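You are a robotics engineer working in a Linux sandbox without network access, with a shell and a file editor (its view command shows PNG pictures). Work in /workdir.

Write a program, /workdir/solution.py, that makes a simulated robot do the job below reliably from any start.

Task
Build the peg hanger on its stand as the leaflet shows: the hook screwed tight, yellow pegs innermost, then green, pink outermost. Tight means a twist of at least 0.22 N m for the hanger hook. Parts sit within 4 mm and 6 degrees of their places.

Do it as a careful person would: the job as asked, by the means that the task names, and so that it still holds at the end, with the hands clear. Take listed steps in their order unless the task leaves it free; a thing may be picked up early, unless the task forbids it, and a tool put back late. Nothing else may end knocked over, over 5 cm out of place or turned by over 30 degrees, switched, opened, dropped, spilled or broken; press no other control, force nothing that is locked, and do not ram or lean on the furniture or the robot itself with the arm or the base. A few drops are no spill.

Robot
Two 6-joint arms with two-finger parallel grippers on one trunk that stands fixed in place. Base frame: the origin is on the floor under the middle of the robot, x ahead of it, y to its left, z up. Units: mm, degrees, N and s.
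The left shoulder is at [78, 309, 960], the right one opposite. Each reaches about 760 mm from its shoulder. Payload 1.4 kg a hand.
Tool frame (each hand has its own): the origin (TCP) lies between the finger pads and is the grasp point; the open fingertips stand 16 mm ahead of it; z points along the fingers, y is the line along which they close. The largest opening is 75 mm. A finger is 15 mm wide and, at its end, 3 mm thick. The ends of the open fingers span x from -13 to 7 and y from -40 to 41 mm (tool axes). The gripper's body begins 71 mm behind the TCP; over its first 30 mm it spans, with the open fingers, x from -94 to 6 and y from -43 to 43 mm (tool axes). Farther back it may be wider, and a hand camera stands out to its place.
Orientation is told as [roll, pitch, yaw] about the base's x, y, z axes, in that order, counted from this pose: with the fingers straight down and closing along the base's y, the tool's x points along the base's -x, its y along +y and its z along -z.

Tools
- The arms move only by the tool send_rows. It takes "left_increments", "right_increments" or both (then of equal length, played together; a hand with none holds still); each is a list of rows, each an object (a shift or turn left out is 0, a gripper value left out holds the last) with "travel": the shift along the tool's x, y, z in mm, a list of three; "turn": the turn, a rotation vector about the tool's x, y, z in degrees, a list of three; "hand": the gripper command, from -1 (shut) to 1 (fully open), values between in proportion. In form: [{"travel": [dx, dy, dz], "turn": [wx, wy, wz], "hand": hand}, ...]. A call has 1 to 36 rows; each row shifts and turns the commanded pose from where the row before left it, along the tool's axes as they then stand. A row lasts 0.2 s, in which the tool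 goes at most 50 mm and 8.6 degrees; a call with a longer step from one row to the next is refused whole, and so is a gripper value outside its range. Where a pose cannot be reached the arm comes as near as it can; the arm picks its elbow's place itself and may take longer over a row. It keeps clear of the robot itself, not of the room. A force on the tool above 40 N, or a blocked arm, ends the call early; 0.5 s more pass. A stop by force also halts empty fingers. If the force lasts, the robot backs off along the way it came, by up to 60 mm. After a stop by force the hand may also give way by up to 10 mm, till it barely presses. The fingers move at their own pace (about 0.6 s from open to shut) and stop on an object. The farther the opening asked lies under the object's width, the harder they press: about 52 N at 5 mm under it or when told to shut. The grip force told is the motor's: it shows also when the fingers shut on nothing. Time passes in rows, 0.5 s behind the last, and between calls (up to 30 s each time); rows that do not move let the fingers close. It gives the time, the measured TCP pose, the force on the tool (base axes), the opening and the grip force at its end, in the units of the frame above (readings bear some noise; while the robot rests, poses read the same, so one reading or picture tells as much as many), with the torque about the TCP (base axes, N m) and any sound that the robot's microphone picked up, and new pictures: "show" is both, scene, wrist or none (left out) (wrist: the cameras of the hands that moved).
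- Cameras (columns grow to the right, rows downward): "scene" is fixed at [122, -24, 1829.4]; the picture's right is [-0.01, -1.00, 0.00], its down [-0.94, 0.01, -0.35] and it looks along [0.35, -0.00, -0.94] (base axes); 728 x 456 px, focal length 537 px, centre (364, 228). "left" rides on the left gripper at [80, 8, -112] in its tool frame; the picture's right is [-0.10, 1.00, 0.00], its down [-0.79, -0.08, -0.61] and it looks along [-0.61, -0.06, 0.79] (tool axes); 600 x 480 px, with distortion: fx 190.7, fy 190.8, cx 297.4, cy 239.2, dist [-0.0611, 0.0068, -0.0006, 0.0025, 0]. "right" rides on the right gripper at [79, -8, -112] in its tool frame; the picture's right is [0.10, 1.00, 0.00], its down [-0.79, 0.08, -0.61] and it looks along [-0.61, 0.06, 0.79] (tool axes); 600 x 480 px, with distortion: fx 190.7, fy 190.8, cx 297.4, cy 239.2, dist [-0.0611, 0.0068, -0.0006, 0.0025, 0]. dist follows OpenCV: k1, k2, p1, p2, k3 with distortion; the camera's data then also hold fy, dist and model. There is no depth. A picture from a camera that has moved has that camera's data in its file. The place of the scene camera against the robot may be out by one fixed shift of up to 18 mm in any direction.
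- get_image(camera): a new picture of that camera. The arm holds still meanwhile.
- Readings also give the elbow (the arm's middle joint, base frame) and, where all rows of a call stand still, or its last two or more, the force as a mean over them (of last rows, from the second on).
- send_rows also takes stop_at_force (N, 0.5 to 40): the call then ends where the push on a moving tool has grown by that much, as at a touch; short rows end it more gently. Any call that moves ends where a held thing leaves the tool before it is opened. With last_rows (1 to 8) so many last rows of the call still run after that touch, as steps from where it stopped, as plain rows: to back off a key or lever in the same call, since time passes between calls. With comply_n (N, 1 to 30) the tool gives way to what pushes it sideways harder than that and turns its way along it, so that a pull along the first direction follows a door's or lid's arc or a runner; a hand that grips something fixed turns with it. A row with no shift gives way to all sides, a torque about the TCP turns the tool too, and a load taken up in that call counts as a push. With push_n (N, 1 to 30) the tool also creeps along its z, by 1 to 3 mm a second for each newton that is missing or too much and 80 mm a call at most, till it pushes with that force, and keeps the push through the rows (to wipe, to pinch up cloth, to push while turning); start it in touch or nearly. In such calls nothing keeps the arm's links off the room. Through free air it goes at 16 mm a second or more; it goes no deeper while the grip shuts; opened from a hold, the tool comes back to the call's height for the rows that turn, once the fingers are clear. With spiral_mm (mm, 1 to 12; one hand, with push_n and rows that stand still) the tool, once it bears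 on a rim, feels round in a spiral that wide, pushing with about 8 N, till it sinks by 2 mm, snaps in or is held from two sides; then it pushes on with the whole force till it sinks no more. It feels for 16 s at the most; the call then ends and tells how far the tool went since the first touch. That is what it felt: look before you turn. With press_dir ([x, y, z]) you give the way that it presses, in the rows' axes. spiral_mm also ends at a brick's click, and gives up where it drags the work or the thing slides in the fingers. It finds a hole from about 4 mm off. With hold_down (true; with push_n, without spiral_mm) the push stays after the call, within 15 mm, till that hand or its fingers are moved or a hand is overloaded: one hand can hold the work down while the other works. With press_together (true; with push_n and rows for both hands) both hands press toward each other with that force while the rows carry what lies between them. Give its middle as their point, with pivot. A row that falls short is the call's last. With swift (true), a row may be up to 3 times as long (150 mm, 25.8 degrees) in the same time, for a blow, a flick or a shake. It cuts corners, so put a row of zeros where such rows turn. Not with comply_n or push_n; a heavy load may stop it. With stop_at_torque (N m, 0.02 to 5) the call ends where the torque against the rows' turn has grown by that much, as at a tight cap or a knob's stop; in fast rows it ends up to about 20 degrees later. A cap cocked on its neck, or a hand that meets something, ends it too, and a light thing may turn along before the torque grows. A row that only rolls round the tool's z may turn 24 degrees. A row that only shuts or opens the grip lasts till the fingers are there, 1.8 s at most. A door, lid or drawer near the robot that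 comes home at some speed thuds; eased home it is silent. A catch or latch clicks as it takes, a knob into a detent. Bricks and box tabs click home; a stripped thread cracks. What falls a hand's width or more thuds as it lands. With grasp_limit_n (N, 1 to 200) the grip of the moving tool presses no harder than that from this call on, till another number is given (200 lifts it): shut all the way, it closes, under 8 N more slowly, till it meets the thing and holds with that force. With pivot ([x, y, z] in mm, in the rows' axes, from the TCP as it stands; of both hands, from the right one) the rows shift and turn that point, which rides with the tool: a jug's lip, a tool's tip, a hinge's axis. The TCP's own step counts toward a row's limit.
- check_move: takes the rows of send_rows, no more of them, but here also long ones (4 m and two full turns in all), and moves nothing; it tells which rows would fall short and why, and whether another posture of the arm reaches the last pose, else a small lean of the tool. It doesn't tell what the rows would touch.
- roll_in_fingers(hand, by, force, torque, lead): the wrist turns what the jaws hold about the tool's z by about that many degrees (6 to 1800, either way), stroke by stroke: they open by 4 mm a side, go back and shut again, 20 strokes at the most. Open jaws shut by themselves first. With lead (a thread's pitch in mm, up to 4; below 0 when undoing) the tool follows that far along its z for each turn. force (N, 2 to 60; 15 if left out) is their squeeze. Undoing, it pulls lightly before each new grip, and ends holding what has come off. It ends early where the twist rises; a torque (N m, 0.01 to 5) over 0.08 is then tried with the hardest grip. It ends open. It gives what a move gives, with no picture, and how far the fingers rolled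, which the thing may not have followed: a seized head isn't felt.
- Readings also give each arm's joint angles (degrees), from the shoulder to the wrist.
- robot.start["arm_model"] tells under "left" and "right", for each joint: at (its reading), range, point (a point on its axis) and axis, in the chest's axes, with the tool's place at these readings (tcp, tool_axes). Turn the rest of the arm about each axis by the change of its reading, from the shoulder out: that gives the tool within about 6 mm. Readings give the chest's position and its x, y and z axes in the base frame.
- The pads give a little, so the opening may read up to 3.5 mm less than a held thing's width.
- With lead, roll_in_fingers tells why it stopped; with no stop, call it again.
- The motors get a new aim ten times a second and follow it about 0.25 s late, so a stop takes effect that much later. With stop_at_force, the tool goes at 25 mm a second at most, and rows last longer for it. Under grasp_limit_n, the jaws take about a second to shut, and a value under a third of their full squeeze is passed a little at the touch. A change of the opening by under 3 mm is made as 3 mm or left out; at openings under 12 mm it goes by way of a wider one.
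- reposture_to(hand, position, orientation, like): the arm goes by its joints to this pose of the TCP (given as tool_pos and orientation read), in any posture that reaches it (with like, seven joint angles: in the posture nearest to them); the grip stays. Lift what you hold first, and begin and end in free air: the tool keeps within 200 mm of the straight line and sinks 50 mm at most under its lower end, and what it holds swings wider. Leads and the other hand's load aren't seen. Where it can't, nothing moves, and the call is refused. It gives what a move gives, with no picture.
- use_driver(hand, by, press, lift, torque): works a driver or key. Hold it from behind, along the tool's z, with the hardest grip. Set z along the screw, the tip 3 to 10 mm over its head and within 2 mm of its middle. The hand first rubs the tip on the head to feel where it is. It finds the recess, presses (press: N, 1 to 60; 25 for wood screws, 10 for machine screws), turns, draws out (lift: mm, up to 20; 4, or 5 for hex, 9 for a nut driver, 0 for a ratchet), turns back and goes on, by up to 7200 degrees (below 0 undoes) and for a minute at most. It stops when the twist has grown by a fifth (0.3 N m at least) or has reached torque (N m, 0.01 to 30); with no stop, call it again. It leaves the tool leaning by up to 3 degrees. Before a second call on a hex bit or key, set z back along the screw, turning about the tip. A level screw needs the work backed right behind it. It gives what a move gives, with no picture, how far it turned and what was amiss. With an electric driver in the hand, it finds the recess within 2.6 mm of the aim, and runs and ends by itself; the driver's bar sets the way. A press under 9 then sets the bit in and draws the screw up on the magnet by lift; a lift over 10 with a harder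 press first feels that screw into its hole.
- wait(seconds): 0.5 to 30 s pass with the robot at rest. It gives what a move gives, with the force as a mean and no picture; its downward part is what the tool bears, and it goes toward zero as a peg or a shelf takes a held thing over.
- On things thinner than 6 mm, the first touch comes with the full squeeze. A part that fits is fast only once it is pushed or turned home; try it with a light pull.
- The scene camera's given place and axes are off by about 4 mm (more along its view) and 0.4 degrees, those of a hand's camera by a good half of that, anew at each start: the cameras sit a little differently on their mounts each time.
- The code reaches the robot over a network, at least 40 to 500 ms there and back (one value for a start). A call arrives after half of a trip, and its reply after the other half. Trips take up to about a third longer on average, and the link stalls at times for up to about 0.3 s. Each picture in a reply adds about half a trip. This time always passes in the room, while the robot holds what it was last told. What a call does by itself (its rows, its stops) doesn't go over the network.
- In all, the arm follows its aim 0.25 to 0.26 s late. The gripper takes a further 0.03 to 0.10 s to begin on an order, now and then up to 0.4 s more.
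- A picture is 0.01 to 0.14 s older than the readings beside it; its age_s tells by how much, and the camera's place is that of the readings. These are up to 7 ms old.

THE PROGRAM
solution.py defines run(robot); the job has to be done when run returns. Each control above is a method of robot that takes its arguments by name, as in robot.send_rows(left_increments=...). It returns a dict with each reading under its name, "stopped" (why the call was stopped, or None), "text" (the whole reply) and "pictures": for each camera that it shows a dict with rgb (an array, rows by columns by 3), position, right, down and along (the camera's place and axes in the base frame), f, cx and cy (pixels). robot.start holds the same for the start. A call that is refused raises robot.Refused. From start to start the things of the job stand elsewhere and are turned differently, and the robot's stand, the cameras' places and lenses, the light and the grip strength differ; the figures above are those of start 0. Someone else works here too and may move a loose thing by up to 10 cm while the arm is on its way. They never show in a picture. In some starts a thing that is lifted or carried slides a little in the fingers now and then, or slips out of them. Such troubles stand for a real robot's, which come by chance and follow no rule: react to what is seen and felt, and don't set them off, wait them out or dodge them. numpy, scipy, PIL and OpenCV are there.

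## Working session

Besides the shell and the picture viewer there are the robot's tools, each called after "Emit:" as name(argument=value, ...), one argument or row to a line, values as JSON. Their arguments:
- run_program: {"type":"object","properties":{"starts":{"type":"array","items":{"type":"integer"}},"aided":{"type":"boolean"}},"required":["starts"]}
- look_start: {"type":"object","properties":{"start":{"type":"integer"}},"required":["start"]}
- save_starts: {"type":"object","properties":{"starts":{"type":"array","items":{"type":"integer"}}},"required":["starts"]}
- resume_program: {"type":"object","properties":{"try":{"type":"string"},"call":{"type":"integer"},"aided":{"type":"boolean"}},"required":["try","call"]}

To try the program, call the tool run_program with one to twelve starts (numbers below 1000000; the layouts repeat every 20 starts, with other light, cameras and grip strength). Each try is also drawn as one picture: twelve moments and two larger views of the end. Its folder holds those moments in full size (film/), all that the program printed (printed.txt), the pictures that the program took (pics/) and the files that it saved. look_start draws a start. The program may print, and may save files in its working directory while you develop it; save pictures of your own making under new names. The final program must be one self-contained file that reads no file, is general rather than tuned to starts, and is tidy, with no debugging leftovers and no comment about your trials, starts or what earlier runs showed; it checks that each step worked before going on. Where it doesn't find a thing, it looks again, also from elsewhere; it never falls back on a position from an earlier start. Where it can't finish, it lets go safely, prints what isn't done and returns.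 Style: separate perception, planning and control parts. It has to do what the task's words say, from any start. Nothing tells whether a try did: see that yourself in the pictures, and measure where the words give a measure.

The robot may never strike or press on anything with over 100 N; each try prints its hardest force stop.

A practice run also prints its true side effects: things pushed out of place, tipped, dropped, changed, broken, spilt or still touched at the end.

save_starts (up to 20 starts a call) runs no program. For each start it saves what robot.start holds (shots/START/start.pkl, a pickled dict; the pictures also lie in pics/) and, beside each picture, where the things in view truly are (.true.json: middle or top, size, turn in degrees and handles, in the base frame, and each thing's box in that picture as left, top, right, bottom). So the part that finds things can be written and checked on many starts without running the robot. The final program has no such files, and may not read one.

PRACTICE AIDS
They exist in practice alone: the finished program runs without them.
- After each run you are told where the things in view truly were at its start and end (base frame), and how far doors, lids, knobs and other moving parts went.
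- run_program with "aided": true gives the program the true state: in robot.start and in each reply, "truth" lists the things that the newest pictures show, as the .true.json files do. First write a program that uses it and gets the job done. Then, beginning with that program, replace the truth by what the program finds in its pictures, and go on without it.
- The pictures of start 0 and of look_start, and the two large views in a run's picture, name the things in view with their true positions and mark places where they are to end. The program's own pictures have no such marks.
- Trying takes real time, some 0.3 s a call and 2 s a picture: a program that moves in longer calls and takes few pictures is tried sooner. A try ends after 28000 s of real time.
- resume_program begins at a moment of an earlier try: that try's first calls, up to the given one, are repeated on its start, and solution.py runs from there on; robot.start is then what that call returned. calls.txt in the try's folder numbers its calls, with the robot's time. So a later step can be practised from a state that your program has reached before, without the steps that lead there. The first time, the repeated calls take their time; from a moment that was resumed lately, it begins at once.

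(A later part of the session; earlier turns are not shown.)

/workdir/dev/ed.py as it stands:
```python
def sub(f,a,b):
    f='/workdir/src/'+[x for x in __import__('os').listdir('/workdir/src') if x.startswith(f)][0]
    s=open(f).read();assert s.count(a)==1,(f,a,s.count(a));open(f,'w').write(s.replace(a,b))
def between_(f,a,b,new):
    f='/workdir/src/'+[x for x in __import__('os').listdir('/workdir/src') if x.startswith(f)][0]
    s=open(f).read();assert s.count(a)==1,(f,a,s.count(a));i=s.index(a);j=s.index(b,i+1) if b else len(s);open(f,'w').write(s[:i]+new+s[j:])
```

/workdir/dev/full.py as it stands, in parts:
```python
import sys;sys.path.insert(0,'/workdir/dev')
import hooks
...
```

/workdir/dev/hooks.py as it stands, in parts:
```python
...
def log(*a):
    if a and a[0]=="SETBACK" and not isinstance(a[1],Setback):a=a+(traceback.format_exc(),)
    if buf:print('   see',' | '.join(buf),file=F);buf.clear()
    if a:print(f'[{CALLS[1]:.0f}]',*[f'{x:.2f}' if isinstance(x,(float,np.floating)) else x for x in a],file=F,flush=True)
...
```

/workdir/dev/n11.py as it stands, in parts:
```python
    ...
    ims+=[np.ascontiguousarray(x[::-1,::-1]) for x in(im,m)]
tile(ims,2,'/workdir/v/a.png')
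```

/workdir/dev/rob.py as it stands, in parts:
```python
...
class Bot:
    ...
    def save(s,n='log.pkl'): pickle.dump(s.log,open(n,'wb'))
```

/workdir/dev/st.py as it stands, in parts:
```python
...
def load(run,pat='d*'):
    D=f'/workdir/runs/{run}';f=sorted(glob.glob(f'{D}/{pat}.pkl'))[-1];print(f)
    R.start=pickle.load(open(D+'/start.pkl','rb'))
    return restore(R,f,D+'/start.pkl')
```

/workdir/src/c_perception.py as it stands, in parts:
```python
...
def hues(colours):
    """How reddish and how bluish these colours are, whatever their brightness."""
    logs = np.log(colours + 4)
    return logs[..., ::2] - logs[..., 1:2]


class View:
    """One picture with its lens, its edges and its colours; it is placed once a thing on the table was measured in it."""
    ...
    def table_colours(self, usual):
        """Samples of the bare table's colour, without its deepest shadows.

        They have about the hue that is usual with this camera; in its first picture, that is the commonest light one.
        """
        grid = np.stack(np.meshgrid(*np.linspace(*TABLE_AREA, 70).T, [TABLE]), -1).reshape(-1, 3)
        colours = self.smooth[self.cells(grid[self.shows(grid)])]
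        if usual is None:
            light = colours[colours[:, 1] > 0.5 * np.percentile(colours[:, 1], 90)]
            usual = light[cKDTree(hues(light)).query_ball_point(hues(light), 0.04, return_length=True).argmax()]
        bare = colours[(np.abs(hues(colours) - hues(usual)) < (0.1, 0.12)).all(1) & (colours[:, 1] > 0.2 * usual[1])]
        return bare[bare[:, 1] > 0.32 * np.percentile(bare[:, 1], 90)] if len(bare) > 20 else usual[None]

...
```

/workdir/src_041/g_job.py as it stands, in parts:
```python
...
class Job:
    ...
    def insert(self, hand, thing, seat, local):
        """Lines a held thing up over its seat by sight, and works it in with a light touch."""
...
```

```bash
cd /workdir; python3 - <<'E'
import sys;sys.path.insert(0,'/workdir/dev')
from ed import *
sub('c_','< (0.1, 0.12)).all(1)','< 0.13).all(1)')
E
python3 - <<'E'
import sys,glob;sys.path.insert(0,'/workdir/dev')
from lib import *
R=[]
for f in sorted(glob.glob('/workdir/shots/*/start.pkl')):
    s=pickle.load(open(f,'rb'));v=View('scene',s['pictures']['scene']);R.append((f.split('/')[-2],*hues(v.table),v.table[1],len(v.table_colours(None))))
A=np.array([r[1:] for r in R]);print(np.percentile(A,[0,5,50,95,100],axis=0))
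for k in range(4):print([R[i] for i in (A[:,k].argmin(),A[:,k].argmax())])
E
cat dev/full.py; cat dev/build.py
```

```text
[[   0.02   -0.36  106.64 2118.  ]
 [   0.07   -0.32  115.15 2585.3 ]
 [   0.12   -0.26  140.11 3569.  ]
 [   0.18   -0.19  175.39 4069.05]
 [   0.25   -0.13  208.33 4295.  ]]
[('2059', np.float32(0.019659042), np.float32(-0.1931181), np.float32(195.49863), 2384), ('2094', np.float32(0.2511115), np.float32(-0.36384344), np.float32(124.31482), 3958)]
[('2094', np.float32(0.2511115), np.float32(-0.36384344), np.float32(124.31482), 3958), ('2047', np.float32(0.047685623), np.float32(-0.13429785), np.float32(175.68643), 3394)]
[('2055', np.float32(0.13290787), np.float32(-0.21135712), np.float32(106.6365), 3788), ('17', np.float32(0.09403229), np.float32(-0.2098608), np.float32(208.33199), 3597)]
[('3', np.float32(0.17872381), np.float32(-0.3288951), np.float32(130.12534), 2118), ('2092', np.float32(0.1039238), np.float32(-0.20502949), np.float32(147.44907), 4295)]
import sys;sys.path.insert(0,'/workdir/dev')
import hooks
from hooks import *
def run(robot):
    J=job(robot)
    try:J.build()
    except Exception:log(traceback.format_exc());print(traceback.format_exc())
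    log('END')
"""concatenates src into a self-contained solution.py without the development hooks"""
import ast,glob,re,sys
HOOKS={'LOG','TRACE','SHOW','NOTE','DUMP'}
text=''.join(open(f).read() for f in sorted(glob.glob('/workdir/src/[a-z]_*.py')))
drop=set()
for node in ast.walk(ast.parse(text)):
    if isinstance(node,ast.FunctionDef) and node.name in HOOKS or isinstance(node,ast.Expr) and isinstance(node.value,ast.Call) and getattr(node.value.func,'id','') in HOOKS:
        drop|=set(range(node.lineno,node.end_lineno+1))
text='\n'.join(l for i,l in enumerate(text.split('\n'),1) if i not in drop)
text=re.sub(r'\n{4,}','\n\n\n',text).rstrip()+'\n'
tree=ast.parse(text)
names=[n.id for n in ast.walk(tree) if isinstance(n,ast.Name)]+[n.attr for n in ast.walk(tree) if isinstance(n,ast.Attribute)]
for n in ast.walk(tree):
    if isinstance(n,(ast.FunctionDef,ast.ClassDef)) and n.name not in names and not n.name.startswith('__') and n.name!='run':print('unused',n.name)
    if isinstance(n,ast.Name) and isinstance(n.ctx,ast.Store) and names.count(n.id)==1 and n.id!='_':print('unused',n.id,n.lineno)
out=sys.argv[1] if len(sys.argv)>1 else '/workdir/solution.py'
open(out,'w').write(text);print(out,text.count('\n'),'lines; longest',max(map(len,text.split('\n'))))
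```

```bash
cd /workdir; python3 dev/build.py; cp -r src src_042; python3 -c "import solution"; head -30 solution.py
```

```text
/workdir/solution.py 2421 lines; longest 139
"""Builds the peg hanger on its stand: hub, four arms, hook, then the pegs by colour.

Lengths are in mm and angles in degrees.  A pose is a 4 x 4 matrix.  A twist is a shift
and a rotation vector, both along the outer frame's axes and about the body's own origin.
"""
import collections
import contextlib
import functools
import itertools
from dataclasses import dataclass, field

import cv2
import numpy as np
from scipy.spatial import ConvexHull, cKDTree
from scipy.spatial.transform import Rotation

# ======================================================================================
# Geometry
# ======================================================================================

X, Y, Z = np.eye(3)
RAD = np.pi / 180


def rot(vector):
    return Rotation.from_rotvec(np.asarray(vector, float) * RAD).as_matrix()


def pose(rotation=np.eye(3), position=(0, 0, 0)):
    matrix = np.eye(4)
```

Emit:
run_program(
  starts=[2096,128,129,130,131,132,133,134,135,136,137,138],
)

```text
start 2096: the program ran to its end; ended at 2215 s after 810 calls; force stops 0; side effects: none; picture: runs/042_start2096/film.png
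truly, at the start (base frame, mm): hanger hub middle [549.0, 135.0, 765.0], turned -90.0 degrees; hanger arm middle [404.0, 348.0, 761.0], turned -110.0 degrees; hanger arm middle [451.0, 331.0, 761.0], turned -110.0 degrees; hanger arm middle [499.0, 315.0, 761.0], turned -110.0 degrees; hanger arm middle [546.0, 298.0, 761.0], turned -110.0 degrees; hanging peg middle [510.0, -369.0, 797.0], turned -90.0 degrees; hanging peg middle [460.0, -231.0, 797.0], turned -90.0 degrees; hanging peg middle [460.0, -369.0, 797.0], turned -90.0 degrees; hanging peg middle [560.0, -369.0, 797.0], turned -90.0 degrees; hanging peg middle [460.0, -323.0, 797.0], turned -90.0 degrees; hanging peg middle [510.0, -277.0, 797.0], turned -90.0 degrees; hanging peg middle [560.0, -231.0, 797.0], turned -90.0 degrees; hanging peg middle [510.0, -231.0, 797.0], turned -90.0 degrees; hanging peg middle [560.0, -277.0, 797.0], turned -90.0 degrees; hanging peg middle [560.0, -323.0, 797.0], turned -90.0 degrees; hanging peg middle [460.0, -277.0, 797.0], turned -90.0 degrees
truly, at the end (base frame, mm): hanger hub middle [535.0, 0.0, 850.0], turned -134.0 degrees; hanger arm middle [598.0, -61.0, 848.0], turned -44.0 degrees; hanger arm middle [471.0, 60.0, 848.0], turned 137.0 degrees; hanger arm middle [596.0, 64.0, 848.0], turned 46.0 degrees; hanger arm middle [474.0, -63.0, 848.0], turned -134.0 degrees; hanging peg middle [584.0, -47.0, 830.0], turned -59.0 degrees; hanging peg middle [582.0, 50.0, 830.0], turned -102.0 degrees; hanging peg middle [485.0, 47.0, 830.0], turned -75.0 degrees; hanging peg middle [487.0, -48.0, 830.0], turned -91.0 degrees; hanging peg middle [457.0, 74.0, 830.0], turned -87.0 degrees; hanging peg middle [460.0, -78.0, 830.0], turned -87.0 degrees;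 hanging peg middle [613.0, -75.0, 830.0], turned -148.0 degrees; hanging peg middle [609.0, 79.0, 830.0], turned -130.0 degrees; hanging peg middle [642.0, -103.0, 830.0], turned -134.0 degrees; hanging peg middle [427.0, 102.0, 830.0], turned -43.0 degrees; hanging peg middle [638.0, 107.0, 830.0], turned -88.0 degrees

start 128: the program ran to its end; ended at 2031 s after 760 calls; force stops 0; side effects: none; picture: runs/042_start128/film.png
truly, at the start (base frame, mm): hanger hub middle [698.0, 226.0, 765.0], turned -108.0 degrees; hanger arm middle [379.0, 240.0, 761.0], turned -67.0 degrees; hanger arm middle [425.0, 260.0, 761.0], turned -67.0 degrees; hanger arm middle [471.0, 279.0, 761.0], turned -67.0 degrees; hanger arm middle [517.0, 299.0, 761.0], turned -67.0 degrees; hanging peg middle [510.0, -369.0, 797.0], turned -90.0 degrees; hanging peg middle [460.0, -231.0, 797.0], turned -90.0 degrees; hanging peg middle [460.0, -369.0, 797.0], turned -90.0 degrees; hanging peg middle [560.0, -369.0, 797.0], turned -90.0 degrees; hanging peg middle [460.0, -323.0, 797.0], turned -90.0 degrees; hanging peg middle [510.0, -277.0, 797.0], turned -90.0 degrees; hanging peg middle [560.0, -231.0, 797.0], turned -90.0 degrees; hanging peg middle [510.0, -231.0, 797.0], turned -90.0 degrees; hanging peg middle [560.0, -277.0, 797.0], turned -90.0 degrees; hanging peg middle [560.0, -323.0, 797.0], turned -90.0 degrees; hanging peg middle [460.0, -277.0, 797.0], turned -90.0 degrees
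truly, at the end (base frame, mm): hanger hub middle [535.0, 0.0, 850.0], turned -135.0 degrees; hanger arm middle [597.0, 62.0, 848.0], turned 45.0 degrees; hanger arm middle [473.0, -62.0, 848.0], turned -134.0 degrees; hanger arm middle [597.0, -62.0, 848.0], turned -45.0 degrees; hanger arm middle [473.0, 63.0, 848.0], turned 135.0 degrees; hanging peg middle [583.0, -48.0, 830.0], turned -63.0 degrees; hanging peg middle [583.0, 48.0, 830.0], turned -90.0 degrees; hanging peg middle [488.0, -48.0, 830.0], turned -58.0 degrees; hanging peg middle [488.0, 49.0, 830.0], turned -122.0 degrees; hanging peg middle [459.0, -76.0, 830.0], turned -87.0 degrees; hanging peg middle [460.0, 77.0, 830.0], turned -57.0 degrees; hanging peg middle [611.0, -76.0, 830.0], turned -59.0 degrees; hanging peg middle [611.0, 76.0, 830.0], turned -120.0 degrees; hanging peg middle [431.0, -105.0, 830.0], turned -73.0 degrees; hanging peg middle [639.0, -105.0, 830.0], turned -122.0 degrees; hanging peg middle [640.0, 104.0, 830.0], turned -90.0 degrees

start 129: the program ran to its end; ended at 2393 s after 801 calls; force stops 0; side effects: none; picture: runs/042_start129/film.png
truly, at the start (base frame, mm): hanger hub middle [718.0, 238.0, 765.0], turned -112.0 degrees; hanger arm middle [402.0, 309.0, 761.0], turned -117.0 degrees; hanger arm middle [446.0, 286.0, 761.0], turned -117.0 degrees; hanger arm middle [491.0, 263.0, 761.0], turned -117.0 degrees; hanger arm middle [535.0, 240.0, 761.0], turned -117.0 degrees; hanging peg middle [510.0, -369.0, 797.0], turned -90.0 degrees; hanging peg middle [460.0, -231.0, 797.0], turned -90.0 degrees; hanging peg middle [460.0, -369.0, 797.0], turned -90.0 degrees; hanging peg middle [560.0, -369.0, 797.0], turned -90.0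 degrees; hanging peg middle [460.0, -323.0, 797.0], turned -90.0 degrees; hanging peg middle [510.0, -277.0, 797.0], turned -90.0 degrees; hanging peg middle [560.0, -231.0, 797.0], turned -90.0 degrees; hanging peg middle [510.0, -231.0, 797.0], turned -90.0 degrees; hanging peg middle [560.0, -277.0, 797.0], turned -90.0 degrees; hanging peg middle [560.0, -323.0, 797.0], turned -90.0 degrees; hanging peg middle [460.0, -277.0, 797.0], turned -90.0 degrees
truly, at the end (base frame, mm): hanger hub middle [535.0, 0.0, 850.0], turned -134.0 degrees; hanger arm middle [598.0, -62.0, 848.0], turned -45.0 degrees; hanger arm middle [596.0, 63.0, 848.0], turned 46.0 degrees; hanger arm middle [471.0, 60.0, 848.0], turned 137.0 degrees; hanger arm middle [476.0, -65.0, 848.0], turned -132.0 degrees; hanging peg middle [584.0, -47.0, 830.0], turned -106.0 degrees; hanging peg middle [583.0, 49.0, 830.0], turned -88.0 degrees; hanging peg middle [485.0, 46.0, 830.0], turned -77.0 degrees; hanging peg middle [489.0, -50.0, 830.0], turned -126.0 degrees; hanging peg middle [457.0, 75.0, 830.0], turned -88.0 degrees; hanging peg middle [613.0, -76.0, 830.0], turned -154.0 degrees; hanging peg middle [463.0, -80.0, 830.0], turned -54.0 degrees; hanging peg middle [611.0, 78.0, 830.0], turned -104.0 degrees; hanging peg middle [436.0, -110.0, 830.0], turned -165.0 degrees; hanging peg middle [428.0, 101.0, 830.0], turned -26.0 degrees; hanging peg middle [639.0, 106.0, 830.0], turned -90.0 degrees

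start 130: the program ran to its end; ended at 2251 s after 746 calls; force stops 0; side effects: none; picture: runs/042_start130/film.png
truly, at the start (base frame, mm): hanger hub middle [536.0, 104.0, 765.0], turned -84.0 degrees; hanger arm middle [394.0, 306.0, 761.0], turned -85.0 degrees; hanger arm middle [444.0, 310.0, 761.0], turned -85.0 degrees; hanger arm middle [493.0, 314.0, 761.0], turned -85.0 degrees; hanger arm middle [543.0, 318.0, 761.0], turned -85.0 degrees; hanging peg middle [510.0, -369.0, 797.0], turned -90.0 degrees; hanging peg middle [460.0, -231.0, 797.0], turned -90.0 degrees; hanging peg middle [460.0, -369.0, 797.0], turned -90.0 degrees; hanging peg middle [560.0, -369.0, 797.0], turned -90.0 degrees; hanging peg middle [460.0, -323.0, 797.0], turned -90.0 degrees; hanging peg middle [510.0, -277.0, 797.0], turned -90.0 degrees; hanging peg middle [560.0, -231.0, 797.0], turned -90.0 degrees; hanging peg middle [510.0, -231.0, 797.0], turned -90.0 degrees; hanging peg middle [560.0, -277.0, 797.0], turned -90.0 degrees; hanging peg middle [560.0, -323.0, 797.0], turned -90.0 degrees; hanging peg middle [460.0, -277.0, 797.0], turned -90.0 degrees
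truly, at the end (base frame, mm): hanger hub middle [535.0, 0.0, 850.0], turned -134.0 degrees; hanger arm middle [596.0, 63.0, 848.0], turned 46.0 degrees; hanger arm middle [474.0, -63.0, 848.0], turned -134.0 degrees; hanger arm middle [471.0, 61.0, 848.0], turned 136.0 degrees; hanger arm middle [598.0, -61.0, 848.0], turned -44.0 degrees; hanging peg middle [584.0, -47.0, 830.0], turned -90.0 degrees; hanging peg middle [582.0, 49.0, 830.0], turned -94.0 degrees; hanging peg middle [486.0, 47.0, 830.0], turned -76.0 degrees; hanging peg middle [487.0, -48.0, 830.0], turned -124.0 degrees; hanging peg middle [456.0, 75.0, 830.0], turned -119.0 degrees; hanging peg middle [612.0, -74.0, 830.0], turned -103.0 degrees; hanging peg middle [460.0, -77.0, 830.0], turned -14.0 degrees; hanging peg middle [610.0, 77.0, 830.0], turned -114.0 degrees; hanging peg middle [432.0, -106.0, 830.0], turned -87.0 degrees; hanging peg middle [641.0, -103.0, 830.0], turned -45.0 degrees; hanging peg middle [638.0, 107.0, 830.0], turned -87.0 degrees

start 131: the program ran to its end; ended at 2038 s after 730 calls; force stops 0; side effects: none; picture: runs/042_start131/film.png
truly, at the start (base frame, mm): hanger hub middle [596.0, 220.0, 765.0], turned -91.0 degrees; hanger arm middle [361.0, 341.0, 761.0], turned -93.0 degrees; hanger arm middle [411.0, 339.0, 761.0], turned -93.0 degrees; hanger arm middle [461.0, 337.0, 761.0], turned -93.0 degrees; hanger arm middle [511.0, 334.0, 761.0], turned -93.0 degrees; hanging peg middle [510.0, -369.0, 797.0], turned -90.0 degrees; hanging peg middle [460.0, -231.0, 797.0], turned -90.0 degrees; hanging peg middle [460.0, -369.0, 797.0], turned -90.0 degrees; hanging peg middle [560.0, -369.0, 797.0], turned -90.0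 degrees; hanging peg middle [460.0, -323.0, 797.0], turned -90.0 degrees; hanging peg middle [510.0, -277.0, 797.0], turned -90.0 degrees; hanging peg middle [560.0, -231.0, 797.0], turned -90.0 degrees; hanging peg middle [510.0, -231.0, 797.0], turned -90.0 degrees; hanging peg middle [560.0, -277.0, 797.0], turned -90.0 degrees; hanging peg middle [560.0, -323.0, 797.0], turned -90.0 degrees; hanging peg middle [460.0, -277.0, 797.0], turned -90.0 degrees
truly, at the end (base frame, mm): hanger hub middle [535.0, 0.0, 850.0], turned -135.0 degrees; hanger arm middle [472.0, 62.0, 848.0], turned 135.0 degrees; hanger arm middle [472.0, -62.0, 848.0], turned -135.0 degrees; hanger arm middle [597.0, 62.0, 848.0], turned 45.0 degrees; hanger arm middle [597.0, -62.0, 848.0], turned -45.0 degrees; hanging peg middle [582.0, -48.0, 830.0], turned -65.0 degrees; hanging peg middle [584.0, 48.0, 830.0], turned -90.0 degrees; hanging peg middle [486.0, 48.0, 830.0], turned -78.0 degrees; hanging peg middle [486.0, -48.0, 830.0], turned -92.0 degrees; hanging peg middle [457.0, 76.0, 830.0], turned -91.0 degrees; hanging peg middle [458.0, -76.0, 830.0], turned 15.0 degrees; hanging peg middle [610.0, -77.0, 830.0], turned -105.0 degrees; hanging peg middle [611.0, 76.0, 830.0], turned -103.0 degrees; hanging peg middle [428.0, 104.0, 830.0], turned -134.0 degrees; hanging peg middle [639.0, -105.0, 830.0], turned -107.0 degrees; hanging peg middle [639.0, 105.0, 830.0], turned -89.0 degrees

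start 132: the program ran to its end; ended at 2155 s after 782 calls; force stops 0; side effects: none; picture: runs/042_start132/film.png
truly, at the start (base frame, mm): hanger hub middle [653.0, 266.0, 765.0], turned -107.0 degrees; hanger arm middle [397.0, 194.0, 761.0], turned -88.0 degrees; hanger arm middle [447.0, 196.0, 761.0], turned -88.0 degrees; hanger arm middle [497.0, 198.0, 761.0], turned -88.0 degrees; hanger arm middle [547.0, 200.0, 761.0], turned -88.0 degrees; hanging peg middle [510.0, -369.0, 797.0], turned -90.0 degrees; hanging peg middle [460.0, -231.0, 797.0], turned -90.0 degrees; hanging peg middle [460.0, -369.0, 797.0], turned -90.0 degrees; hanging peg middle [560.0, -369.0, 797.0], turned -90.0 degrees; hanging peg middle [460.0, -323.0, 797.0], turned -90.0 degrees; hanging peg middle [510.0, -277.0, 797.0], turned -90.0 degrees; hanging peg middle [560.0, -231.0, 797.0], turned -90.0 degrees; hanging peg middle [510.0, -231.0, 797.0], turned -90.0 degrees; hanging peg middle [560.0, -277.0, 797.0], turned -90.0 degrees; hanging peg middle [560.0, -323.0, 797.0], turned -90.0 degrees; hanging peg middle [460.0, -277.0, 797.0], turned -90.0 degrees
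truly, at the end (base frame, mm): hanger hub middle [535.0, 0.0, 850.0], turned -134.0 degrees; hanger arm middle [596.0, 63.0, 848.0], turned 46.0 degrees; hanger arm middle [597.0, -62.0, 848.0], turned -45.0 degrees; hanger arm middle [471.0, 61.0, 848.0], turned 136.0 degrees; hanger arm middle [473.0, -63.0, 848.0], turned -134.0 degrees; hanging peg middle [583.0, -48.0, 830.0], turned -78.0 degrees; hanging peg middle [583.0, 49.0, 830.0], turned -89.0 degrees; hanging peg middle [485.0, 48.0, 830.0], turned -74.0 degrees; hanging peg middle [487.0, -48.0, 830.0], turned -120.0 degrees; hanging peg middle [611.0, -76.0, 830.0], turned -12.0 degrees; hanging peg middle [457.0, 75.0, 830.0], turned -58.0 degrees; hanging peg middle [459.0, -77.0, 830.0], turned -89.0 degrees; hanging peg middle [611.0, 77.0, 830.0], turned -103.0 degrees; hanging peg middle [428.0, 103.0, 830.0], turned -122.0 degrees; hanging peg middle [430.0, -106.0, 830.0], turned -166.0 degrees; hanging peg middle [639.0, 106.0, 830.0], turned -103.0 degrees

start 133: the program ran to its end; ended at 2073 s after 711 calls; force stops 0; side effects: none; picture: runs/042_start133/film.png
truly, at the start (base frame, mm): hanger hub middle [691.0, 239.0, 765.0], turned -93.0 degrees; hanger arm middle [400.0, 203.0, 761.0], turned -74.0 degrees; hanger arm middle [448.0, 217.0, 761.0], turned -74.0 degrees; hanger arm middle [496.0, 231.0, 761.0], turned -74.0 degrees; hanger arm middle [544.0, 245.0, 761.0], turned -74.0 degrees; hanging peg middle [510.0, -369.0, 797.0], turned -90.0 degrees; hanging peg middle [460.0, -231.0, 797.0], turned -90.0 degrees; hanging peg middle [460.0, -369.0, 797.0], turned -90.0 degrees; hanging peg middle [560.0, -369.0, 797.0], turned -90.0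 degrees; hanging peg middle [460.0, -323.0, 797.0], turned -90.0 degrees; hanging peg middle [510.0, -277.0, 797.0], turned -90.0 degrees; hanging peg middle [560.0, -231.0, 797.0], turned -90.0 degrees; hanging peg middle [510.0, -231.0, 797.0], turned -90.0 degrees; hanging peg middle [560.0, -277.0, 797.0], turned -90.0 degrees; hanging peg middle [560.0, -323.0, 797.0], turned -90.0 degrees; hanging peg middle [460.0, -277.0, 797.0], turned -90.0 degrees
truly, at the end (base frame, mm): hanger hub middle [535.0, 0.0, 850.0], turned -134.0 degrees; hanger arm middle [474.0, -63.0, 848.0], turned -134.0 degrees; hanger arm middle [597.0, -62.0, 848.0], turned -45.0 degrees; hanger arm middle [597.0, 63.0, 848.0], turned 46.0 degrees; hanger arm middle [472.0, 62.0, 848.0], turned 135.0 degrees; hanging peg middle [488.0, -48.0, 830.0], turned -89.0 degrees; hanging peg middle [582.0, 49.0, 830.0], turned -100.0 degrees; hanging peg middle [487.0, 48.0, 830.0], turned -76.0 degrees; hanging peg middle [583.0, -48.0, 830.0], turned -43.0 degrees; hanging peg middle [458.0, 76.0, 830.0], turned -91.0 degrees; hanging peg middle [611.0, -77.0, 830.0], turned -122.0 degrees; hanging peg middle [460.0, -77.0, 830.0], turned -76.0 degrees; hanging peg middle [610.0, 78.0, 830.0], turned -101.0 degrees; hanging peg middle [431.0, -106.0, 830.0], turned -165.0 degrees; hanging peg middle [640.0, -105.0, 830.0], turned -91.0 degrees; hanging peg middle [639.0, 107.0, 830.0], turned -85.0 degrees

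start 134: the program ran to its end; ended at 2203 s after 828 calls; force stops 0; side effects: none; picture: runs/042_start134/film.png
truly, at the start (base frame, mm): hanger hub middle [695.0, 260.0, 765.0], turned -82.0 degrees; hanger arm middle [384.0, 160.0, 761.0], turned -67.0 degrees; hanger arm middle [430.0, 180.0, 761.0], turned -67.0 degrees; hanger arm middle [477.0, 199.0, 761.0], turned -67.0 degrees; hanger arm middle [523.0, 218.0, 761.0], turned -67.0 degrees; hanging peg middle [510.0, -369.0, 797.0], turned -90.0 degrees; hanging peg middle [460.0, -231.0, 797.0], turned -90.0 degrees; hanging peg middle [460.0, -369.0, 797.0], turned -90.0 degrees; hanging peg middle [560.0, -369.0, 797.0], turned -90.0 degrees; hanging peg middle [460.0, -323.0, 797.0], turned -90.0 degrees; hanging peg middle [510.0, -277.0, 797.0], turned -90.0 degrees; hanging peg middle [560.0, -231.0, 797.0], turned -90.0 degrees; hanging peg middle [510.0, -231.0, 797.0], turned -90.0 degrees; hanging peg middle [560.0, -277.0, 797.0], turned -90.0 degrees; hanging peg middle [560.0, -323.0, 797.0], turned -90.0 degrees; hanging peg middle [460.0, -277.0, 797.0], turned -90.0 degrees
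truly, at the end (base frame, mm): hanger hub middle [535.0, 0.0, 850.0], turned -136.0 degrees; hanger arm middle [598.0, 61.0, 848.0], turned 44.0 degrees; hanger arm middle [596.0, -63.0, 848.0], turned -46.0 degrees; hanger arm middle [471.0, -61.0, 848.0], turned -136.0 degrees; hanger arm middle [473.0, 63.0, 848.0], turned 134.0 degrees; hanging peg middle [582.0, -49.0, 830.0], turned -102.0 degrees; hanging peg middle [584.0, 47.0, 830.0], turned -88.0 degrees; hanging peg middle [486.0, -47.0, 830.0], turned -76.0 degrees; hanging peg middle [487.0, 49.0, 830.0], turned -107.0 degrees; hanging peg middle [457.0, -74.0, 830.0], turned -89.0 degrees; hanging peg middle [609.0, -77.0, 830.0], turned -106.0 degrees; hanging peg middle [458.0, 77.0, 830.0], turned -94.0 degrees; hanging peg middle [613.0, 76.0, 830.0], turned -123.0 degrees; hanging peg middle [430.0, 106.0, 830.0], turned -105.0 degrees; hanging peg middle [638.0, -106.0, 830.0], turned -92.0 degrees; hanging peg middle [641.0, 103.0, 830.0], turned -109.0 degrees

start 135: the program ran to its end; ended at 2039 s after 776 calls; force stops 0; side effects: none; picture: runs/042_start135/film.png
truly, at the start (base frame, mm): hanger hub middle [660.0, 101.0, 765.0], turned -94.0 degrees; hanger arm middle [416.0, 307.0, 761.0], turned -103.0 degrees; hanger arm middle [465.0, 295.0, 761.0], turned -103.0 degrees; hanger arm middle [514.0, 284.0, 761.0], turned -103.0 degrees; hanger arm middle [562.0, 273.0, 761.0], turned -103.0 degrees; hanging peg middle [510.0, -369.0, 797.0], turned -90.0 degrees; hanging peg middle [460.0, -231.0, 797.0], turned -90.0 degrees; hanging peg middle [460.0, -369.0, 797.0], turned -90.0 degrees; hanging peg middle [560.0, -369.0, 797.0], turned -90.0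 degrees; hanging peg middle [460.0, -323.0, 797.0], turned -90.0 degrees; hanging peg middle [510.0, -277.0, 797.0], turned -90.0 degrees; hanging peg middle [560.0, -231.0, 797.0], turned -90.0 degrees; hanging peg middle [510.0, -231.0, 797.0], turned -90.0 degrees; hanging peg middle [560.0, -277.0, 797.0], turned -90.0 degrees; hanging peg middle [560.0, -323.0, 797.0], turned -90.0 degrees; hanging peg middle [460.0, -277.0, 797.0], turned -90.0 degrees
truly, at the end (base frame, mm): hanger hub middle [535.0, 0.0, 850.0], turned -135.0 degrees; hanger arm middle [598.0, 62.0, 848.0], turned 45.0 degrees; hanger arm middle [472.0, 61.0, 848.0], turned 135.0 degrees; hanger arm middle [597.0, -63.0, 848.0], turned -45.0 degrees; hanger arm middle [473.0, -62.0, 848.0], turned -135.0 degrees; hanging peg middle [583.0, -49.0, 830.0], turned -64.0 degrees; hanging peg middle [584.0, 47.0, 830.0], turned -91.0 degrees; hanging peg middle [487.0, 48.0, 830.0], turned -46.0 degrees; hanging peg middle [486.0, -48.0, 830.0], turned -96.0 degrees; hanging peg middle [458.0, 76.0, 830.0], turned -56.0 degrees; hanging peg middle [611.0, -77.0, 830.0], turned -61.0 degrees; hanging peg middle [458.0, -76.0, 830.0], turned -72.0 degrees; hanging peg middle [612.0, 76.0, 830.0], turned -106.0 degrees; hanging peg middle [430.0, -105.0, 830.0], turned -124.0 degrees; hanging peg middle [429.0, 104.0, 830.0], turned -74.0 degrees; hanging peg middle [641.0, 103.0, 830.0], turned -91.0 degrees

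start 136: the program ran to its end; ended at 2150 s after 750 calls; force stops 0; side effects: none; picture: runs/042_start136/film.png
truly, at the start (base frame, mm): hanger hub middle [549.0, 135.0, 765.0], turned -90.0 degrees; hanger arm middle [404.0, 348.0, 761.0], turned -110.0 degrees; hanger arm middle [451.0, 331.0, 761.0], turned -110.0 degrees; hanger arm middle [499.0, 315.0, 761.0], turned -110.0 degrees; hanger arm middle [546.0, 298.0, 761.0], turned -110.0 degrees; hanging peg middle [510.0, -369.0, 797.0], turned -90.0 degrees; hanging peg middle [460.0, -231.0, 797.0], turned -90.0 degrees; hanging peg middle [460.0, -369.0, 797.0], turned -90.0 degrees; hanging peg middle [560.0, -369.0, 797.0], turned -90.0 degrees; hanging peg middle [460.0, -323.0, 797.0], turned -90.0 degrees; hanging peg middle [510.0, -277.0, 797.0], turned -90.0 degrees; hanging peg middle [560.0, -231.0, 797.0], turned -90.0 degrees; hanging peg middle [510.0, -231.0, 797.0], turned -90.0 degrees; hanging peg middle [560.0, -277.0, 797.0], turned -90.0 degrees; hanging peg middle [560.0, -323.0, 797.0], turned -90.0 degrees; hanging peg middle [460.0, -277.0, 797.0], turned -90.0 degrees
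truly, at the end (base frame, mm): hanger hub middle [535.0, 0.0, 850.0], turned -135.0 degrees; hanger arm middle [473.0, -62.0, 848.0], turned -135.0 degrees; hanger arm middle [596.0, -62.0, 848.0], turned -46.0 degrees; hanger arm middle [472.0, 62.0, 848.0], turned 136.0 degrees; hanger arm middle [597.0, 63.0, 848.0], turned 45.0 degrees; hanging peg middle [582.0, -48.0, 830.0], turned -74.0 degrees; hanging peg middle [582.0, 49.0, 830.0], turned -86.0 degrees; hanging peg middle [486.0, 48.0, 830.0], turned -76.0 degrees; hanging peg middle [486.0, -48.0, 830.0], turned -98.0 degrees; hanging peg middle [458.0, 75.0, 830.0], turned -88.0 degrees; hanging peg middle [610.0, -77.0, 830.0], turned -120.0 degrees; hanging peg middle [459.0, -76.0, 830.0], turned -61.0 degrees; hanging peg middle [610.0, 77.0, 830.0], turned -103.0 degrees; hanging peg middle [430.0, -105.0, 830.0], turned -61.0 degrees; hanging peg middle [638.0, -106.0, 830.0], turned -107.0 degrees; hanging peg middle [640.0, 106.0, 830.0], turned -88.0 degrees

start 137: the program ran to its end; ended at 2106 s after 737 calls; force stops 0; side effects: none; picture: runs/042_start137/film.png
truly, at the start (base frame, mm): hanger hub middle [782.0, 181.0, 765.0], turned -89.0 degrees; hanger arm middle [372.0, 231.0, 761.0], turned -111.0 degrees; hanger arm middle [418.0, 213.0, 761.0], turned -111.0 degrees; hanger arm middle [465.0, 195.0, 761.0], turned -111.0 degrees; hanger arm middle [512.0, 177.0, 761.0], turned -111.0 degrees; hanging peg middle [510.0, -369.0, 797.0], turned -90.0 degrees; hanging peg middle [460.0, -231.0, 797.0], turned -90.0 degrees; hanging peg middle [460.0, -369.0, 797.0], turned -90.0 degrees; hanging peg middle [560.0, -369.0, 797.0], turned -90.0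 degrees; hanging peg middle [460.0, -323.0, 797.0], turned -90.0 degrees; hanging peg middle [510.0, -277.0, 797.0], turned -90.0 degrees; hanging peg middle [560.0, -231.0, 797.0], turned -90.0 degrees; hanging peg middle [510.0, -231.0, 797.0], turned -90.0 degrees; hanging peg middle [560.0, -277.0, 797.0], turned -90.0 degrees; hanging peg middle [560.0, -323.0, 797.0], turned -90.0 degrees; hanging peg middle [460.0, -277.0, 797.0], turned -90.0 degrees
truly, at the end (base frame, mm): hanger hub middle [535.0, 0.0, 850.0], turned -134.0 degrees; hanger arm middle [471.0, 61.0, 848.0], turned 137.0 degrees; hanger arm middle [473.0, -63.0, 848.0], turned -134.0 degrees; hanger arm middle [596.0, 63.0, 848.0], turned 46.0 degrees; hanger arm middle [598.0, -61.0, 848.0], turned -44.0 degrees; hanging peg middle [487.0, -48.0, 830.0], turned -76.0 degrees; hanging peg middle [583.0, 49.0, 830.0], turned -89.0 degrees; hanging peg middle [485.0, 47.0, 830.0], turned -75.0 degrees; hanging peg middle [584.0, -48.0, 830.0], turned -23.0 degrees; hanging peg middle [456.0, 75.0, 830.0], turned -87.0 degrees; hanging peg middle [612.0, -76.0, 830.0], turned -92.0 degrees; hanging peg middle [460.0, -77.0, 830.0], turned -62.0 degrees; hanging peg middle [610.0, 77.0, 830.0], turned -106.0 degrees; hanging peg middle [432.0, -105.0, 830.0], turned -138.0 degrees; hanging peg middle [640.0, -104.0, 830.0], turned -65.0 degrees; hanging peg middle [639.0, 106.0, 830.0], turned -90.0 degrees

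start 138: the program ran to its end; ended at 2619 s after 846 calls; force stops 0; side effects: none; picture: runs/042_start138/film.png
truly, at the start (base frame, mm): hanger hub middle [626.0, 252.0, 765.0], turned -76.0 degrees; hanger arm middle [393.0, 287.0, 761.0], turned -108.0 degrees; hanger arm middle [440.0, 271.0, 761.0], turned -108.0 degrees; hanger arm middle [488.0, 255.0, 761.0], turned -108.0 degrees; hanger arm middle [535.0, 240.0, 761.0], turned -108.0 degrees; hanging peg middle [510.0, -369.0, 797.0], turned -90.0 degrees; hanging peg middle [460.0, -231.0, 797.0], turned -90.0 degrees; hanging peg middle [460.0, -369.0, 797.0], turned -90.0 degrees; hanging peg middle [560.0, -369.0, 797.0], turned -90.0 degrees; hanging peg middle [460.0, -323.0, 797.0], turned -90.0 degrees; hanging peg middle [510.0, -277.0, 797.0], turned -90.0 degrees; hanging peg middle [560.0, -231.0, 797.0], turned -90.0 degrees; hanging peg middle [510.0, -231.0, 797.0], turned -90.0 degrees; hanging peg middle [560.0, -277.0, 797.0], turned -90.0 degrees; hanging peg middle [560.0, -323.0, 797.0], turned -90.0 degrees; hanging peg middle [460.0, -277.0, 797.0], turned -90.0 degrees
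truly, at the end (base frame, mm): hanger hub middle [535.0, 0.0, 850.0], turned -133.0 degrees; hanger arm middle [598.0, -62.0, 848.0], turned -45.0 degrees; hanger arm middle [596.0, 64.0, 848.0], turned 47.0 degrees; hanger arm middle [471.0, 60.0, 848.0], turned 137.0 degrees; hanger arm middle [475.0, -64.0, 848.0], turned -133.0 degrees; hanging peg middle [584.0, -48.0, 830.0], turned -76.0 degrees; hanging peg middle [583.0, 50.0, 830.0], turned -91.0 degrees; hanging peg middle [486.0, 47.0, 830.0], turned -76.0 degrees; hanging peg middle [488.0, -49.0, 830.0], turned -122.0 degrees; hanging peg middle [457.0, 74.0, 830.0], turned -23.0 degrees; hanging peg middle [461.0, -78.0, 830.0], turned -136.0 degrees; hanging peg middle [612.0, -76.0, 830.0], turned -108.0 degrees; hanging peg middle [609.0, 78.0, 830.0], turned -116.0 degrees; hanging peg middle [433.0, -108.0, 830.0], turned -133.0 degrees; hanging peg middle [640.0, -105.0, 830.0], turned -135.0 degrees; hanging peg middle [638.0, 108.0, 830.0], turned -103.0 degrees
```

```bash
cd /workdir; cat runs/042_*/printed.txt | head; ls runs/042_start128 runs/042_start128/film; ls runs/042_start128/pics | tail -8; cat > dev/ends.py <<'E'
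"""tiles the last hand picture of each try of a run"""
import sys,glob,cv2,numpy as np
from PIL import Image
ims=[]
for D in sorted(glob.glob(f'/workdir/runs/{sys.argv[1]}_*')):
    f=sorted(glob.glob(D+'/pics/*.png')+glob.glob(D+'/pics/*.jpg'),key=lambda f:int(f.split('/')[-1].split('_')[0]))[int(sys.argv[2]) if len(sys.argv)>2 else -2]
    im=np.array(Image.open(f).convert('RGB'))[::-1,::-1][170:450,100:500].copy();cv2.putText(im,D.split('start')[-1],(3,14),0,.5,(255,0,0),1);ims.append(im)
W=np.zeros((280*((len(ims)+3)//4),1600,3),np.uint8)
for i,m in enumerate(ims):W[i//4*280:i//4*280+m.shape[0],i%4*400:i%4*400+m.shape[1]]=m
Image.fromarray(W).save('/workdir/v/a.png')
E
python3 dev/ends.py 042
```

```text
runs/042_start128:
calls.txt
film
film.png
pics
printed.txt
solution.py

runs/042_start128/film:
00_0s.png
01_35s.png
02_89s.png
03_172s.png
04_285s.png
05_450s.png
06_664s.png
07_832s.png
08_1035s.png
09_1347s.png
10_1656s.png
11_2031s.png
818_right.json
818_right.png
820_right.json
820_right.png
824_left.json
824_left.png
826_left.json
826_left.png
```

View /workdir/v/a.png

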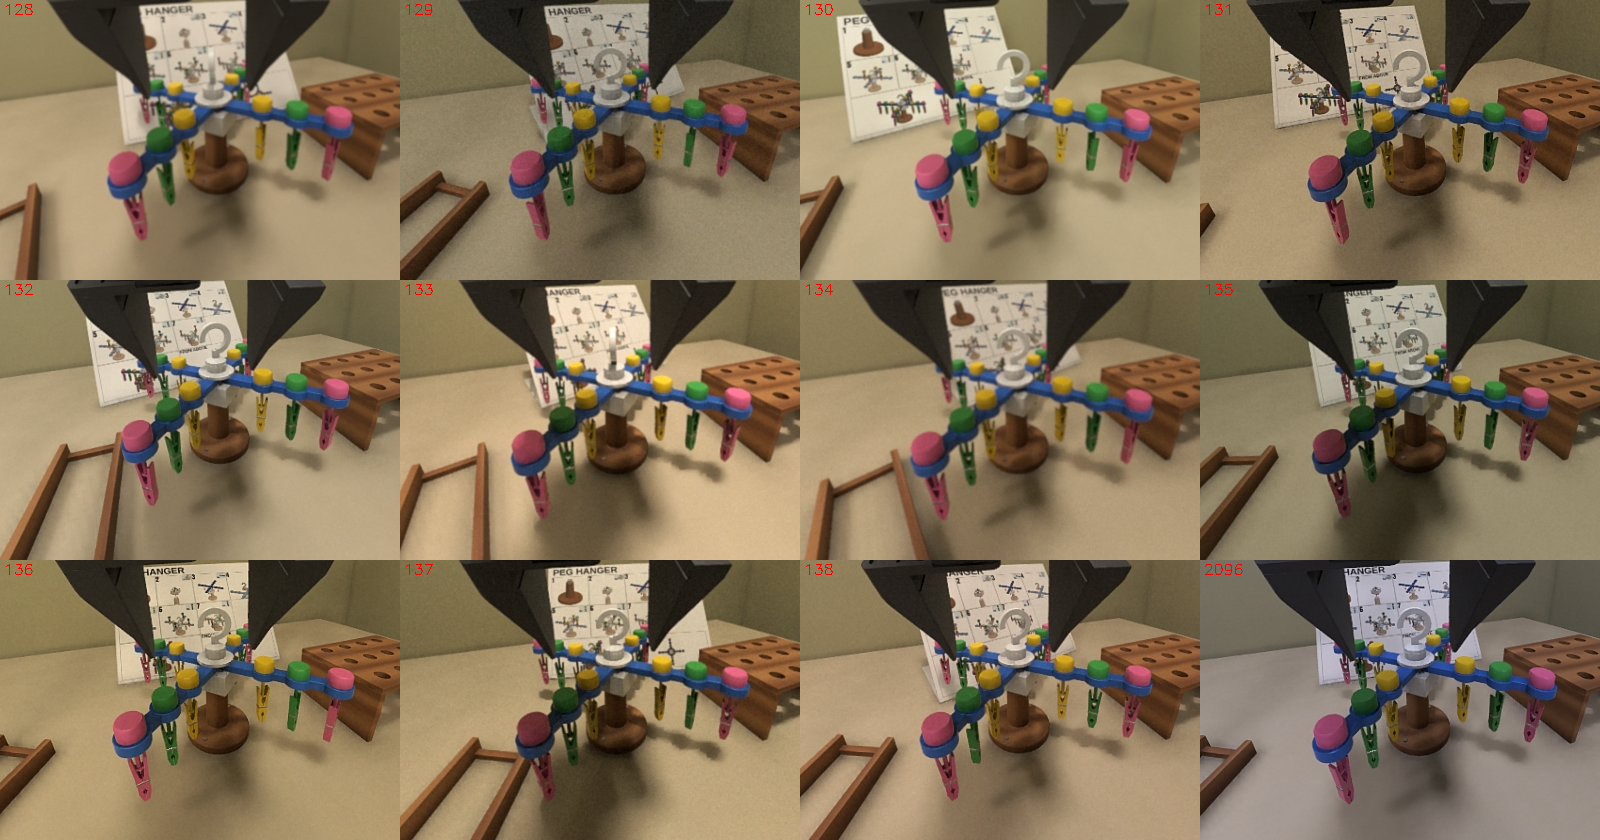

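```bash
cd /workdir; cp solution.py solution_042.py; cp dev/full.py solution.py; cat > dev/sb.sh <<'E'
for d in runs/$1_*; do echo "== $d $(tail -1 $d/log.txt | cut -c1-20) $(cat $d/printed.txt | head -2 | tr '\n' ' ')"; grep -E "SETBACK|FIND|FOUND|JUDGE.*False|Traceback|thud|crack" $d/log.txt | cut -c1-130 | head -${2:-12}; done
E
```

```text
(no output)
```

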